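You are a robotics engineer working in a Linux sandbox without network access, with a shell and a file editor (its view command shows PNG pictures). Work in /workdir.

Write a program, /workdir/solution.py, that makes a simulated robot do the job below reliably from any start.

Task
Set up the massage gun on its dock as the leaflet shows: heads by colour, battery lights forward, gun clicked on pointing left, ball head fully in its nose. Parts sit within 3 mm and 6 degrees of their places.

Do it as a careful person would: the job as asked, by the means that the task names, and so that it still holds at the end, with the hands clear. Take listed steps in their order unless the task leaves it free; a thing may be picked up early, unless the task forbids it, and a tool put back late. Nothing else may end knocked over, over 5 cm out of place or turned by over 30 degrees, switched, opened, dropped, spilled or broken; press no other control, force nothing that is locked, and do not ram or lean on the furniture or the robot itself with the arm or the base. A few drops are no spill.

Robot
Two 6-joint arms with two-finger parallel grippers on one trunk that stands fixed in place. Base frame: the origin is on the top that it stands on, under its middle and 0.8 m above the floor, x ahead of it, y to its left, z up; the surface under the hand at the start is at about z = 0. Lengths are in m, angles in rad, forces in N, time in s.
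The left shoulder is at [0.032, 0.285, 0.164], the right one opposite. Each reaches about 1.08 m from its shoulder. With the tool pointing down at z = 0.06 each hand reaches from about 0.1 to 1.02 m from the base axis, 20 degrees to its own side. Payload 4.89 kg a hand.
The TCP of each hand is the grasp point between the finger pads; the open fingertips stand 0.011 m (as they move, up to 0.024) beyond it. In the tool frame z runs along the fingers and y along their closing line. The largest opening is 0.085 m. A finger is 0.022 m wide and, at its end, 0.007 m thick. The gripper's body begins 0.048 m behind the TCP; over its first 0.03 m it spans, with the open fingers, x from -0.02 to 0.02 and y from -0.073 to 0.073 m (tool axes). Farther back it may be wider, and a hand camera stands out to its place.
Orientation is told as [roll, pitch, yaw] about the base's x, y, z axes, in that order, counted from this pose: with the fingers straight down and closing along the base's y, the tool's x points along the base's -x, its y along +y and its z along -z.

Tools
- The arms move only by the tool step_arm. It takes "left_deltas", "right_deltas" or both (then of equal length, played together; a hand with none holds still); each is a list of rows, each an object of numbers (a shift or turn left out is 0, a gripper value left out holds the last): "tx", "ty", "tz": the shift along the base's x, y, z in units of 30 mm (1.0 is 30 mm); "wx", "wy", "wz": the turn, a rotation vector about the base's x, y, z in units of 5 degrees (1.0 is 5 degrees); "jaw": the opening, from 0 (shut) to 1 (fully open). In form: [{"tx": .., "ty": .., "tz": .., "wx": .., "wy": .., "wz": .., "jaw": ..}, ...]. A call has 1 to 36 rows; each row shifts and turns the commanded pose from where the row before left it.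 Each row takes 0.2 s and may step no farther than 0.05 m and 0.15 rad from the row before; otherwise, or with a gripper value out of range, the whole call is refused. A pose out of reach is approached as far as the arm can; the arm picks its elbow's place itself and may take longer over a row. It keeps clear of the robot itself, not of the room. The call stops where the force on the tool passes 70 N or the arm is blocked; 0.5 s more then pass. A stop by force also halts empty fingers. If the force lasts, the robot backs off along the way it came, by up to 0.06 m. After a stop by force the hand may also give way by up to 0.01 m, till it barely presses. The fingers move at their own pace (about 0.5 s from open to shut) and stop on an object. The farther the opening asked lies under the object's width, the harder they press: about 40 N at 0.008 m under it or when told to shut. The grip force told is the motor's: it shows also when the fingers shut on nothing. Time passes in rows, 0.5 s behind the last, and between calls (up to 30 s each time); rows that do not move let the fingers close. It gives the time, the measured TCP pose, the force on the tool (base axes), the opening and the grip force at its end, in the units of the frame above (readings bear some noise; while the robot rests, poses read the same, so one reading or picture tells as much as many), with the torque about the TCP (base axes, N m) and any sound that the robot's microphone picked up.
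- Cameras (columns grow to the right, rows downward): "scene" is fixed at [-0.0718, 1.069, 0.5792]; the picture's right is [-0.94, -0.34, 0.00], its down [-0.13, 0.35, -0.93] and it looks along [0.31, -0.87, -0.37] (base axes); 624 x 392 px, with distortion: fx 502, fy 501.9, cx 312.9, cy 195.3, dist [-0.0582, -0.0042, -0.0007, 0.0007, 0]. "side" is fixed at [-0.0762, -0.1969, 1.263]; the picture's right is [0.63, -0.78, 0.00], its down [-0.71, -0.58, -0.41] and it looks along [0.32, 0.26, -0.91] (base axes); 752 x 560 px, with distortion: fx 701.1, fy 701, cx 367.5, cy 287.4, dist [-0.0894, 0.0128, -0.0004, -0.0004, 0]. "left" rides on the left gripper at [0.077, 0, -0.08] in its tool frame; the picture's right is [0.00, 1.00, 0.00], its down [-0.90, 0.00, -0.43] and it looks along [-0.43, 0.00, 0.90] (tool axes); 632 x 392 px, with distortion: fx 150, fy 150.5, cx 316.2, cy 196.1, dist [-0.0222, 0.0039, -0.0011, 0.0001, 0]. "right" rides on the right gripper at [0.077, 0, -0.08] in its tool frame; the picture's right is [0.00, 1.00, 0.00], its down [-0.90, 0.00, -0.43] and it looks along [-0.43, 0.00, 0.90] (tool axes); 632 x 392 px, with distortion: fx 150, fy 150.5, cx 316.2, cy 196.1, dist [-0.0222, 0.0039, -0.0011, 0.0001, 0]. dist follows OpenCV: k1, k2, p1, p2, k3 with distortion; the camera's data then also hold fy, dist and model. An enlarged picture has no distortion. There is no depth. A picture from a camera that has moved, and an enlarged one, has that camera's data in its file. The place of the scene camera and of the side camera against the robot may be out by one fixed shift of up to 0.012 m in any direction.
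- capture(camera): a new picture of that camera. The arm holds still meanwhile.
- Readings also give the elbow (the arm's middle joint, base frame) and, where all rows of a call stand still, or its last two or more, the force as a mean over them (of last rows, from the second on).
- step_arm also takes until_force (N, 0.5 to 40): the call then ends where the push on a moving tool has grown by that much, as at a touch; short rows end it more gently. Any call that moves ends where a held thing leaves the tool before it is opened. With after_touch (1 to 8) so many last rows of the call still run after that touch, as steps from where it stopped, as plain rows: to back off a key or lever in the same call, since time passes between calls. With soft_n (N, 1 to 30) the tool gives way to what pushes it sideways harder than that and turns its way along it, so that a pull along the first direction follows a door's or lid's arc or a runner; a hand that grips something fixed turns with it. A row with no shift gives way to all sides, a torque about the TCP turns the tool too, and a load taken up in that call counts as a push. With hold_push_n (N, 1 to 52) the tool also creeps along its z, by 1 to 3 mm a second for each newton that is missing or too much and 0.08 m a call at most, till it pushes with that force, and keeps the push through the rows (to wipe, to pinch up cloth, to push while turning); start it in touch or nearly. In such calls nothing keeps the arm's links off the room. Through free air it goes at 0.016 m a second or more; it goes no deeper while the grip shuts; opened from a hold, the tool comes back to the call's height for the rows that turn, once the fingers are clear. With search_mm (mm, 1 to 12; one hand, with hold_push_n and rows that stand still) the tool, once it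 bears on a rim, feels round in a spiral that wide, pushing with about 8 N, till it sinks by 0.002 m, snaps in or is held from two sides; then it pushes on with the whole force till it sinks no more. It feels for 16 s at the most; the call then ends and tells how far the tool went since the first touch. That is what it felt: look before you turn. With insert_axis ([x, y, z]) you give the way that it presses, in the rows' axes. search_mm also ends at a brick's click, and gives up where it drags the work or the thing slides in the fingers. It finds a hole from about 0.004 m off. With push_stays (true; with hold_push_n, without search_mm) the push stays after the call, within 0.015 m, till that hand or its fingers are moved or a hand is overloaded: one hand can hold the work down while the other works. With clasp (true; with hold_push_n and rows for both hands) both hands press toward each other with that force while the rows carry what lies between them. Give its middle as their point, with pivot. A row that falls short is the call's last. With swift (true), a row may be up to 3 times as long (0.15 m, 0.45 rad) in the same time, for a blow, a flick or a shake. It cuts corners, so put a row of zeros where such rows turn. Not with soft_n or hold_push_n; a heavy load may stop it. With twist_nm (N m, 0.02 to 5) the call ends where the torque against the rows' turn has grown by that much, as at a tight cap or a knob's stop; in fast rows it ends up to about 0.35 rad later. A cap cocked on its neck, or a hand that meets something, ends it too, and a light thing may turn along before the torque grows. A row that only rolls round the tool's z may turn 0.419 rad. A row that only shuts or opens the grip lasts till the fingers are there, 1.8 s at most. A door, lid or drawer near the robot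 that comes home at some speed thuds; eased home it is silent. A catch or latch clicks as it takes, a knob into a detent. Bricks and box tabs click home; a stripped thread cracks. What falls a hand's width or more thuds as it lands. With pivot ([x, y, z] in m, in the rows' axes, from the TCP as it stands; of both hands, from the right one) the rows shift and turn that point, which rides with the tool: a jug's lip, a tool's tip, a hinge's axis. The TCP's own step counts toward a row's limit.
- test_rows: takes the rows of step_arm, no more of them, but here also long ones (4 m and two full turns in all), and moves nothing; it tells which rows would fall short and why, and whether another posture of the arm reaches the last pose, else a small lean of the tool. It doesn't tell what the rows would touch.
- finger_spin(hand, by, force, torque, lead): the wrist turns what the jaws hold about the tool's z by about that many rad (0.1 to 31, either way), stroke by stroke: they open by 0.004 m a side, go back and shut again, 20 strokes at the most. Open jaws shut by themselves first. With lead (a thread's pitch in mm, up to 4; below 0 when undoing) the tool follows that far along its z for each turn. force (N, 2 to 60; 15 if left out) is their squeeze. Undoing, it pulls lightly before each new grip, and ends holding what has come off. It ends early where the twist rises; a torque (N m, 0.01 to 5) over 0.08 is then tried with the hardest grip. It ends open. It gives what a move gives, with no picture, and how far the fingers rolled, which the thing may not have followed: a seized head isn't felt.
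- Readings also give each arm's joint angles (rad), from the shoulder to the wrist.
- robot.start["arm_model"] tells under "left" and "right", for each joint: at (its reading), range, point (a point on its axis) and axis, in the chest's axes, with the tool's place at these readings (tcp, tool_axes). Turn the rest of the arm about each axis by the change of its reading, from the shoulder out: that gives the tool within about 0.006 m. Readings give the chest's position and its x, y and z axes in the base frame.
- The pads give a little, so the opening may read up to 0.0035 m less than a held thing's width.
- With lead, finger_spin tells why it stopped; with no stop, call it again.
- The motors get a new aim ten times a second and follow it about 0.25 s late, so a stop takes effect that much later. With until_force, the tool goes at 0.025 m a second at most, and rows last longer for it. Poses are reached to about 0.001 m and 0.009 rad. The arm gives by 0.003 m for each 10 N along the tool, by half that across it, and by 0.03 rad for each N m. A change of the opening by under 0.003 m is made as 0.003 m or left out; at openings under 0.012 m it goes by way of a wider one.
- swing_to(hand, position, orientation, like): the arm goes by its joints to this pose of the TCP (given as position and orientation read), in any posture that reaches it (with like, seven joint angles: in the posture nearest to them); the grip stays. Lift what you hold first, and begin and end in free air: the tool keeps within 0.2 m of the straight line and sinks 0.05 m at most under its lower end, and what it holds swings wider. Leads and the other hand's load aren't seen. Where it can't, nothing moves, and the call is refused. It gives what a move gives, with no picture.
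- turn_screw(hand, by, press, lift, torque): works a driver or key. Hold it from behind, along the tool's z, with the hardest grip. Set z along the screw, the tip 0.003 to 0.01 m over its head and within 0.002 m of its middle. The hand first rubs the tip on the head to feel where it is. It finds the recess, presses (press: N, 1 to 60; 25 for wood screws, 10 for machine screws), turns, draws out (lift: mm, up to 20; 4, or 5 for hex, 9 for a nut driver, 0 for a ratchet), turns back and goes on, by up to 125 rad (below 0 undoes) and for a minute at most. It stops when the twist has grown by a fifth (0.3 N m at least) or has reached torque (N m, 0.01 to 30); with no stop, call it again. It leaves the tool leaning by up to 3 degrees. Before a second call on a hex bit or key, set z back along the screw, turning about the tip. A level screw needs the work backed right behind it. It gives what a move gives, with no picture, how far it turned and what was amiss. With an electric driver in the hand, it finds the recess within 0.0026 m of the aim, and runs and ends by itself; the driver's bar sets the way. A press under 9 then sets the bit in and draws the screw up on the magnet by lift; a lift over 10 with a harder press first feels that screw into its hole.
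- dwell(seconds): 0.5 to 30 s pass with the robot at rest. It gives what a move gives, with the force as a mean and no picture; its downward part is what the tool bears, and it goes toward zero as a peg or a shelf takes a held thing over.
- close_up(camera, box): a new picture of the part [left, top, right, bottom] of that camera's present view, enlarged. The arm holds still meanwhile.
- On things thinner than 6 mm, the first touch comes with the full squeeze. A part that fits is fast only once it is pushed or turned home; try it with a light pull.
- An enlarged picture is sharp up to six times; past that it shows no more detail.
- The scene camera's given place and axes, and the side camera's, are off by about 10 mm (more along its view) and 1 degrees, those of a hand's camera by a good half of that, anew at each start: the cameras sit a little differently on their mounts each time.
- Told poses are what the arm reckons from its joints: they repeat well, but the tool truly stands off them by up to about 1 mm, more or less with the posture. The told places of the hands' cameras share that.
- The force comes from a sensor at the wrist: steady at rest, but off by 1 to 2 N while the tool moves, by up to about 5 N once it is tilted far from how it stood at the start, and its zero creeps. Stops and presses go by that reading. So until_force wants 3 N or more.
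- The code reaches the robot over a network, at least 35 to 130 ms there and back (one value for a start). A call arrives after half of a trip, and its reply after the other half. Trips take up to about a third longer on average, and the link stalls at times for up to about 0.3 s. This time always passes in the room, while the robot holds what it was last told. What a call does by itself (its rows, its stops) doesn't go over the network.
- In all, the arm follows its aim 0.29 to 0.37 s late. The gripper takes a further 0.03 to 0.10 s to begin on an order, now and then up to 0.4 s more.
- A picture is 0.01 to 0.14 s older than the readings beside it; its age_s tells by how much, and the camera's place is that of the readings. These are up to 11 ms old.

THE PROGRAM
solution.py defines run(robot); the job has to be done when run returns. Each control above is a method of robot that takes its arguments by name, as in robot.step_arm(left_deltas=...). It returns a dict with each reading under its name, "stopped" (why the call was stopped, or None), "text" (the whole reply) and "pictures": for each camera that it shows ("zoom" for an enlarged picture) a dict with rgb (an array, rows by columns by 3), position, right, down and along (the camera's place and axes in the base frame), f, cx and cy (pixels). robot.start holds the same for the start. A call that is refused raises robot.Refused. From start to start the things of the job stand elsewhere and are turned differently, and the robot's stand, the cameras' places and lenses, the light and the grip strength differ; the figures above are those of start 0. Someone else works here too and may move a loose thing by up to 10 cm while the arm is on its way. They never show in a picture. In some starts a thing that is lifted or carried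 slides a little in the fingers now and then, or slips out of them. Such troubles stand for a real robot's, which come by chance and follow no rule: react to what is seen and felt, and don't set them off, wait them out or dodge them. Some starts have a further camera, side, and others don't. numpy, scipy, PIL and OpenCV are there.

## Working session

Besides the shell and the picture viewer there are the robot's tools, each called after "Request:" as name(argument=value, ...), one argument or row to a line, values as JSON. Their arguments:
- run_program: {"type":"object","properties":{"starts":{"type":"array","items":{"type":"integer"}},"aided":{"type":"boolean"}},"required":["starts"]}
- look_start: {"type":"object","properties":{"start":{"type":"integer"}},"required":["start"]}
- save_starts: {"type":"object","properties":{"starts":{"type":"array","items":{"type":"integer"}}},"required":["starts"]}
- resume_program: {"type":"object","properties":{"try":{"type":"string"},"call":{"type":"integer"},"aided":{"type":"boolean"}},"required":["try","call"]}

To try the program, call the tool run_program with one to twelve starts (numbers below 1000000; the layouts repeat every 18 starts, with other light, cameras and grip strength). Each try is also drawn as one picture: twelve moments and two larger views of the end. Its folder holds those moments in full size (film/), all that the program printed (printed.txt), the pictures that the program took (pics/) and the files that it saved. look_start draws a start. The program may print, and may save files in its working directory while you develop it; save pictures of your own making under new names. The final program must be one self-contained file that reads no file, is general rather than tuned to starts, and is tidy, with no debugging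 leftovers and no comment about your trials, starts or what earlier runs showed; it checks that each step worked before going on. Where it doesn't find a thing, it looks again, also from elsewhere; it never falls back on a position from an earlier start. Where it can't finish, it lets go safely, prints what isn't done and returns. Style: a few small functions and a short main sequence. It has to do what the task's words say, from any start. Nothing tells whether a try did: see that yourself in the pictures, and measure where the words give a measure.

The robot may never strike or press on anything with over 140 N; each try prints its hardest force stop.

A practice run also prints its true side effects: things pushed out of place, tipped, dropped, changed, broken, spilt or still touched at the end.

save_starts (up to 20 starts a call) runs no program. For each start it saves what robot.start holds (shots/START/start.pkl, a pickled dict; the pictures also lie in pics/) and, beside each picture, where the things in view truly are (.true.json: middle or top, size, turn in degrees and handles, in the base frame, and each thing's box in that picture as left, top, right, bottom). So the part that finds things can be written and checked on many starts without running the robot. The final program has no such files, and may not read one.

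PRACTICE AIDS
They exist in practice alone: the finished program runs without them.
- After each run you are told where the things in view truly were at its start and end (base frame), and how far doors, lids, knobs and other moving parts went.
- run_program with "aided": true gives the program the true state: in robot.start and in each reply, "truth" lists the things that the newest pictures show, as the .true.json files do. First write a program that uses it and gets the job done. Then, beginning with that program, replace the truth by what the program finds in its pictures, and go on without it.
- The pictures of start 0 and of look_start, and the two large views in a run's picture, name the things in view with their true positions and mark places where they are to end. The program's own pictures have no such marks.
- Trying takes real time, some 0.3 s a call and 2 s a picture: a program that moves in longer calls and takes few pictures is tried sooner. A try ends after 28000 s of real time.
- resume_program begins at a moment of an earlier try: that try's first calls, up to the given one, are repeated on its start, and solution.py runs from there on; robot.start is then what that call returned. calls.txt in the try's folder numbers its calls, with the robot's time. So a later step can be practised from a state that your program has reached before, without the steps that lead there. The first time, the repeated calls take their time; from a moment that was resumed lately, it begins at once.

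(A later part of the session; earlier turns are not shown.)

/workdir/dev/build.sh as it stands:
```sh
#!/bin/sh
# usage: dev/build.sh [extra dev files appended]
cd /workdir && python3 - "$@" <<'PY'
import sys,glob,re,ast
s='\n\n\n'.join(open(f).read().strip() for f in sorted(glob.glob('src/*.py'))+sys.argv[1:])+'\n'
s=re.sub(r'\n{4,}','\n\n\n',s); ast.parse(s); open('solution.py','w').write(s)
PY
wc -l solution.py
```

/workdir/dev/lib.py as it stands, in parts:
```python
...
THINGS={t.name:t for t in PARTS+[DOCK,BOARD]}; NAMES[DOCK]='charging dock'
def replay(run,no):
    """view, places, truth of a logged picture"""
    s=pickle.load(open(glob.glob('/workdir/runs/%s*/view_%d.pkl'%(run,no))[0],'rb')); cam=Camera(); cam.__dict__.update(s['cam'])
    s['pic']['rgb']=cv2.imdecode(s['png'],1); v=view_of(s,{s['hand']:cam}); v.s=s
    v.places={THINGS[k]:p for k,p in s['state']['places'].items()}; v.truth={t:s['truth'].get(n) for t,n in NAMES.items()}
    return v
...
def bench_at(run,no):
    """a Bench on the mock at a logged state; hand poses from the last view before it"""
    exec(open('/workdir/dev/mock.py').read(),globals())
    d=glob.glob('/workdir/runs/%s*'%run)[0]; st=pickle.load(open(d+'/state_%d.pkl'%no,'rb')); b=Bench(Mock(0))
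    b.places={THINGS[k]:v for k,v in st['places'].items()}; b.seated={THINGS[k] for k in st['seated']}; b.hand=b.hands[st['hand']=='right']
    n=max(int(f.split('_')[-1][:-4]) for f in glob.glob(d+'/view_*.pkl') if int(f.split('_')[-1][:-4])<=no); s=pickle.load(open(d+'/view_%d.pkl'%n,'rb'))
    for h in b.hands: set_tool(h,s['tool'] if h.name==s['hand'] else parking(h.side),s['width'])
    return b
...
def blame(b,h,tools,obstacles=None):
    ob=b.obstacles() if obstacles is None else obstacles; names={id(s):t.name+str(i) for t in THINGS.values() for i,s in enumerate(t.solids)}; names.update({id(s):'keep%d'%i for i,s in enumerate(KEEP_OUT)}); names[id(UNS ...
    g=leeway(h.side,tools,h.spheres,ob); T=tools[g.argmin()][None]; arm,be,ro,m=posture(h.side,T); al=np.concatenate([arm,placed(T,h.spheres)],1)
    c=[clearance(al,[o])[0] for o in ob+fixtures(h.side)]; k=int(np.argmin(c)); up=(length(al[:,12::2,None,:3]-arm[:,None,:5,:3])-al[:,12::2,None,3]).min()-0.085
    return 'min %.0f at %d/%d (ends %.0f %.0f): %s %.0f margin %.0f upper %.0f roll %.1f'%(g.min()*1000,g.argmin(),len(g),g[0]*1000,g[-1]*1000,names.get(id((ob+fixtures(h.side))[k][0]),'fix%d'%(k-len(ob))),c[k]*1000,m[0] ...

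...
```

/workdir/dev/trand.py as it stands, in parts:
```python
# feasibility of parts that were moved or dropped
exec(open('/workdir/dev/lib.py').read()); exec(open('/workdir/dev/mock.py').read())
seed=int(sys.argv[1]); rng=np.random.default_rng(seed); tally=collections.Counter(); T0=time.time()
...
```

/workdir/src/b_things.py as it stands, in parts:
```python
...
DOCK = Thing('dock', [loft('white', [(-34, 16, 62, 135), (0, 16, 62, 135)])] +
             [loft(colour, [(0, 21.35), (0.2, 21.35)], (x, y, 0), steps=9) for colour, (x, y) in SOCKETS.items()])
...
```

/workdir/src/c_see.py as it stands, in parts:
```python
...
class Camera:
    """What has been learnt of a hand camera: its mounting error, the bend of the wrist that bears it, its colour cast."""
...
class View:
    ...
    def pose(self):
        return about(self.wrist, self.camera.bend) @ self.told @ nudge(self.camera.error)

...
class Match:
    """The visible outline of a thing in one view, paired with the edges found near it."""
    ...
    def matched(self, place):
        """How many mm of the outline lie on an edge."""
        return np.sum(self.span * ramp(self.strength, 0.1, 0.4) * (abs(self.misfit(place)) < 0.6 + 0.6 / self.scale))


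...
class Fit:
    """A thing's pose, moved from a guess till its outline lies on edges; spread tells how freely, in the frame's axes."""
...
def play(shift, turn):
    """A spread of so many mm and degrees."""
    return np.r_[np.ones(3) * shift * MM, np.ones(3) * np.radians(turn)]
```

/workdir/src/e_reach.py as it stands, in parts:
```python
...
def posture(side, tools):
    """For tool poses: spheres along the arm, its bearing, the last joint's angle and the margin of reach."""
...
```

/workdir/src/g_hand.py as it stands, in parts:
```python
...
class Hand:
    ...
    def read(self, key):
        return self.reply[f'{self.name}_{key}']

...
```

View /tmp/g.png

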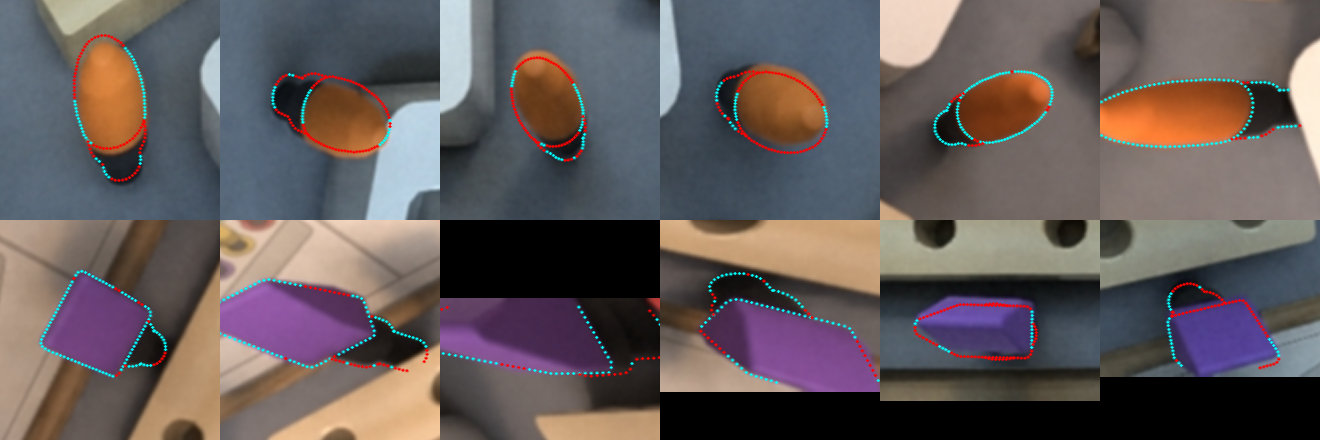

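```bash
cd /workdir; grep -h "calibrate\|confirm dock" runs/029_start435/log.txt | cut -c1-150 | head -14; echo; grep -h calibrate runs/024*/log.txt runs/027*/log.txt | cut -c1-130; cat > /tmp/t11.py <<'E'
exec(open('/workdir/dev/lib.py').read())
run=sys.argv[1]; d=glob.glob('/workdir/runs/%s*'%run)[0]
n0=min(int(f.split('_')[-1][:-4]) for f in glob.glob(d+'/state_*.pkl'))
st=pickle.load(open(d+'/state_%d.pkl'%n0,'rb')); places={THINGS[k]:v for k,v in st['places'].items()}
nos=sorted(int(f.split('_')[-1][:-4]) for f in glob.glob(d+'/view_*.pkl')); cams={}
for h,c in zip(('left','right'),st['cams']): cams[h]=Camera(); cams[h].__dict__.update(c)
V=[replay(run,n) for n in nos if n<=n0]
for v in V:
    v.camera=cams[v.s['hand']]; f=Fit(DOCK,places[DOCK],[v],[],play((5,5,.01),(.001,.001,2)),reaches=(6,4,2,1)); m=Match(DOCK.solids,places[DOCK],v,[],1)
    print(v.s['hand'],v.pose[:3,3].round(2),'roll %.1f'%posture(1 if v.s['hand']=='left' else -1,v.s['tool'])[2],'as is %.2f'%(m.matched(places[DOCK])/(m.span.sum()+1e-9)),'refit %.2f %d'%(f.share,f.matched),((f.place[:3,3]-places[DOCK][:3,3])*1000).round(1))
E
python3 /tmp/t11.py 029_start435
```

```text
[24 68s] calibrate [0.8, -1.1, -2.5] [-0.61, 0.5, 0.35] bend [-0.01, 0.05] err [-0.5, 0.6, 0.0] tilt 0.0/0 dyaw -0.0
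[45 135s] calibrate [2.4, -6.4, -2.3] [-0.08, -0.18, 0.55] bend [0.19, -0.07] err [2.1, 0.5, 0.0] tilt 0.0/0 dyaw -0.2
[56 234s]   confirm dock True [56] share 0.99 vis 780 err [2.0, 0.5, -0.0] tilt 0.0/0 dyaw -0.3
[65 267s]   confirm dock True [63, 65] share 0.97 vis 2513 err [1.7, 0.2, 0.1] tilt 0.0/0 dyaw -0.3
[78 299s]   confirm dock True [78] share 1.00 vis 1131 err [1.9, -0.1, 0.2] tilt 0.0/0 dyaw -0.2
[86 330s]   confirm dock True [84, 86] share 0.98 vis 2362 err [1.5, -0.0, -0.0] tilt 0.0/0 dyaw -0.3
[100 366s]   confirm dock True [100] share 1.00 vis 1097 err [1.9, -0.1, 0.0] tilt 0.0/0 dyaw -0.2
[109 395s]   confirm dock True [107, 109] share 1.00 vis 1776 err [1.8, -0.0, -0.4] tilt 0.0/0 dyaw -0.3
[120 424s]   confirm dock True [120] share 0.98 vis 919 err [2.0, -0.3, 0.1] tilt 0.1/0 dyaw -0.2
[130 457s]   confirm dock True [128, 130] share 0.97 vis 2172 err [1.6, -0.0, 0.1] tilt 0.0/0 dyaw -0.2
[141 486s]   confirm dock True [141] share 0.99 vis 944 err [2.0, -0.1, 0.1] tilt 0.0/0 dyaw -0.2
[150 524s]   confirm dock True [147, 150] share 1.00 vis 2445 err [1.7, -0.2, 0.1] tilt 0.1/0 dyaw -0.2
[163 555s]   confirm dock True [163] share 0.99 vis 871 err [1.8, -0.6, 0.2] tilt 0.1/0 dyaw -0.2
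[173 585s]   confirm dock True [171, 173] share 0.97 vis 2054 err [1.9, -0.2, 0.2] tilt 0.1/0 dyaw -0.2

[24 60s] calibrate [-0.1, -2.2, 2.9] [1.32, 0.25, 0.24] bend [0.33, 0.1] err [-1.4, -0.7, 0.1] tilt 0.0/0 dyaw -0.2
[46 120s] calibrate [-3.3, -1.2, -11.7] [0.06, 0.21, 0.64] bend [0.04, 0.02] err [0.3, 0.7, 0.1] tilt 0.0/0 dyaw -0.0
[24 54s] calibrate [-0.6, 0.6, -9.9] [0.37, -0.21, -0.11] bend [0.05, 0.01] err [-0.3, -1.3, 0.1] tilt 0.0/0 dyaw -0.1
[46 114s] calibrate [0.3, -0.4, 2.4] [0.01, 0.52, -0.21] bend [0.13, 0.06] err [-0.4, -1.0, 0.1] tilt 0.0/0 dyaw -0.1
[24 55s] calibrate [3.6, -0.3, 0.6] [0.32, 0.03, -0.71] bend [-0.05, 0.03] err [0.2, -0.1, 0.1] tilt 0.0/0 dyaw 0.0
[46 115s] calibrate [2.7, -0.4, -1.9] [0.03, 0.21, 0.04] bend [0.14, 0.04] err [-1.0, 0.1, 0.1] tilt 0.0/0 dyaw -0.1
[24 55s] calibrate [2.5, 1.3, -15.3] [-0.02, -0.52, 0.13] bend [-0.04, 0.02] err [-0.2, 0.0, 0.1] tilt 0.0/0 dyaw 0.0
[46 116s] calibrate [4.8, 1.0, 0.2] [0.31, 0.39, -0.02] bend [0.04, -0.01] err [-0.8, -0.0, 0.1] tilt 0.0/0 dyaw 0.0
[24 57s] calibrate [1.9, -2.1, -1.1] [0.11, 0.34, 0.01] bend [-0.02, 0.03] err [-0.5, -0.5, 0.1] tilt 0.0/0 dyaw -0.1
[46 119s] calibrate [3.2, 1.9, 2.5] [0.23, 0.15, -0.02] bend [0.03, 0.04] err [-1.2, 0.1, 0.1] tilt 0.0/0 dyaw -0.1
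[26 62s] calibrate [-4.3, -8.2, 11.2] [-0.19, 0.03, -0.02] bend [-0.03, -0.03] err [-0.7, 0.1, 0.1] tilt 0.0/0 dyaw -0.0
[48 128s] calibrate [5.1, -4.1, 4.9] [-0.47, -0.1, -0.1] bend [0.03, 0.05] err [-0.4, 1.4, 0.0] tilt 0.0/0 dyaw 0.1
[24 59s] calibrate [-1.6, -4.0, -2.4] [-0.34, 0.03, 0.52] bend [0.05, 0.05] err [0.8, -0.9, 0.1] tilt 0.0/0 dyaw -0.0
[46 123s] calibrate [-1.5, 1.4, 6.3] [-0.12, 0.24, -0.15] bend [-0.03, 0.08] err [-0.2, -1.2, 0.1] tilt 0.0/0 dyaw -0.0
[24 60s] calibrate [3.4, 6.8, 0.4] [-0.39, -0.12, 0.21] bend [-0.02, -0.09] err [-0.8, -0.4, 0.1] tilt 0.0/0 dyaw 0.0
[46 125s] calibrate [2.7, 2.2, 8.5] [-0.07, -0.14, -0.1] bend [0.02, 0.06] err [-1.4, 1.1, 0.1] tilt 0.0/0 dyaw 0.1
[24 58s] calibrate [2.0, 4.1, -0.7] [-0.69, 0.3, 0.32] bend [-0.0, -0.04] err [-0.6, -0.4, 0.1] tilt 0.0/0 dyaw -0.0
[46 123s] calibrate [-1.7, -0.5, 1.1] [0.23, -0.03, -0.08] bend [0.03, 0.06] err [0.5, 0.0, 0.1] tilt 0.0/0 dyaw 0.0
left [0.3  0.   0.46] roll 0.7 as is 0.34 refit 1.00 1690 [-2.9 -0.2  0. ]
left [ 0.34 -0.15  0.37] roll -1.1 as is 0.29 refit 1.00 1591 [-2.5  0.3 -0. ]
left [ 0.42 -0.14  0.35] roll 0.7 as is 0.27 refit 0.91 1497 [-2.7  0.1 -0. ]
left [ 0.32 -0.11  0.37] roll 2.4 as is 0.17 refit 1.00 1559 [-2.6  0.   0. ]
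left [0.13 0.12 0.31] roll -2.4 as is 0.50 refit 1.00 499 [-3.  -0.1 -0. ]
left [0.13 0.12 0.31] roll -2.4 as is 0.22 refit 0.96 1702 [-2.7  0.2 -0. ]
left [0.39 0.29 0.31] roll 2.7 as is 0.42 refit 0.85 1142 [-2.4  0.  -0. ]
left [0.39 0.29 0.31] roll 2.7 as is 0.46 refit 0.96 1290 [-2.6 -0.2 -0. ]
left [0.45 0.13 0.34] roll 0.3 as is 0.25 refit 0.99 714 [-2.4  0.  -0. ]
left [0.45 0.13 0.34] roll 0.3 as is 0.30 refit 1.00 1610 [-2.4  0.3 -0. ]
left [ 0.28 -0.06  0.31] roll 1.0 as is 0.65 refit 1.00 212 [-2.3 -0.2  0. ]
left [ 0.28 -0.06  0.31] roll 1.0 as is 0.20 refit 1.00 1404 [-2.6 -0.3  0. ]
right [ 0.26 -0.01  0.35] roll -1.0 as is 1.00 refit 1.00 1508 [-0.  -0.1  0. ]
right [ 0.47 -0.05  0.33] roll -0.1 as is 1.00 refit 0.99 1544 [ 0.  -0.1 -0. ]
right [ 0.33 -0.09  0.37] roll 2.5 as is 0.99 refit 1.00 1553 [-0.1 -0.3 -0. ]
right [ 0.16 -0.26  0.32] roll -1.4 as is 0.90 refit 0.90 594 [ 0.1 -0.  -0. ]
right [ 0.16 -0.26  0.32] roll -1.4 as is 0.95 refit 0.95 1332 [ 0.  0. -0.]
right [ 0.43 -0.42  0.34] roll 2.6 as is 0.84 refit 0.83 1180 [ 0.1  0.3 -0. ]
right [ 0.43 -0.42  0.34] roll 2.6 as is 0.87 refit 0.87 1313 [ 0.   0.2 -0. ]
right [ 0.45 -0.33  0.34] roll -0.5 as is 0.75 refit 0.73 932 [-0.2 -0.1 -0. ]
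right [ 0.45 -0.33  0.34] roll -0.5 as is 0.78 refit 0.78 1149 [-0.1  0.1 -0. ]
right [ 0.28 -0.15  0.31] roll 0.7 as is 1.00 refit 1.00 508 [0.  0.2 0. ]
right [ 0.28 -0.15  0.31] roll 0.7 as is 1.00 refit 1.00 1539 [-0.   0.1  0. ]
```

```bash
cd /workdir; dev/build.sh; cp solution.py dev/final_v4.py; diff dev/final_v3.py solution.py
```

```text
1324 solution.py
250a251,254
> def warmth(rgb):
>     return (rgb[..., 0] - rgb[..., 2]) / (rgb[..., 0] + rgb[..., 2] + 0.05)
> 
> 
257c261
<         return likeness(outside, 'wood') * (1 - likeness(inside, 'wood'))
---
>         return ramp(warmth(outside) - warmth(inside), 0.06, 0.16) * ramp(warmth(inside), 0.15, 0.05)
530a535,542
> def balance(camera, places):
>     """Learns a camera's colour cast from the white top of the dock, whose place is given for each of some views."""
>     blank = MM * np.array([(x, y, 0) for x in (-45, 0, 45) for y in (-74, -17, 45, 122)])
>     white = [view.colours(view.project(carry(place[None], blank)))[0, view.sees(carry(place, blank))]
>              for view, place in places.items()]
>     camera.gains *= 0.8 / np.median(np.vstack(white), 0)
> 
> 
547,550c559
<     blank = MM * np.array([(x, y, 0) for x in (-45, 0, 45) for y in (-74, -17, 45, 122)])
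<     white = [view.colours(view.project(carry(place[None], blank)))[0, view.sees(carry(place, blank))]
<              for view, place in places.items()]
<     camera.gains *= 0.8 / np.median(np.vstack(white), 0)
---
>     balance(camera, places)
1059,1062c1068,1076
<         views, around = [left.snap(np.array([0.32, y, 0]), 0.3)], np.arange(-0.18, 0.18, 0.012)
<         dock = find_level(DOCK, views, DOCK_TOP, 0.3 + around, y + 1.5 * around, range(-40, 41, 10))
<         board = find_level(BOARD, views, BOARD_TOP, dock.place[0, 3] + around, dock.place[1, 3] + around, range(-16, 17, 8))
<         if dock.share > 0.7 and board.share > 0.45:
---
>         view, around = left.snap(np.array([0.32, y, 0]), 0.3), np.arange(-0.18, 0.18, 0.012)
>         dock = find_level(DOCK, [view], DOCK_TOP, 0.3 + around, y + 1.5 * around, range(-40, 41, 10))
>         if dock.share < 0.7 or dock.matched < 600:
>             continue
>         balance(left.camera, {view: dock.place})
>         rough = find_level(BOARD, [view], BOARD_TOP, dock.place[0, 3] + around, dock.place[1, 3] + around, range(-16, 17, 8))
>         board = max((Fit(BOARD, rough.place @ pose([0, slide, 0]), [view], [], play(12, 1), reaches=(20, 12, 6, 3, 1))
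>                      for slide in around[::3]), key=lambda fit: fit.matched)
>         if board.share > 0.45:
1065c1079
<     raise Trouble('the dock is nowhere to be seen')
---
>     raise Trouble('the dock and its board are nowhere to be seen')
```

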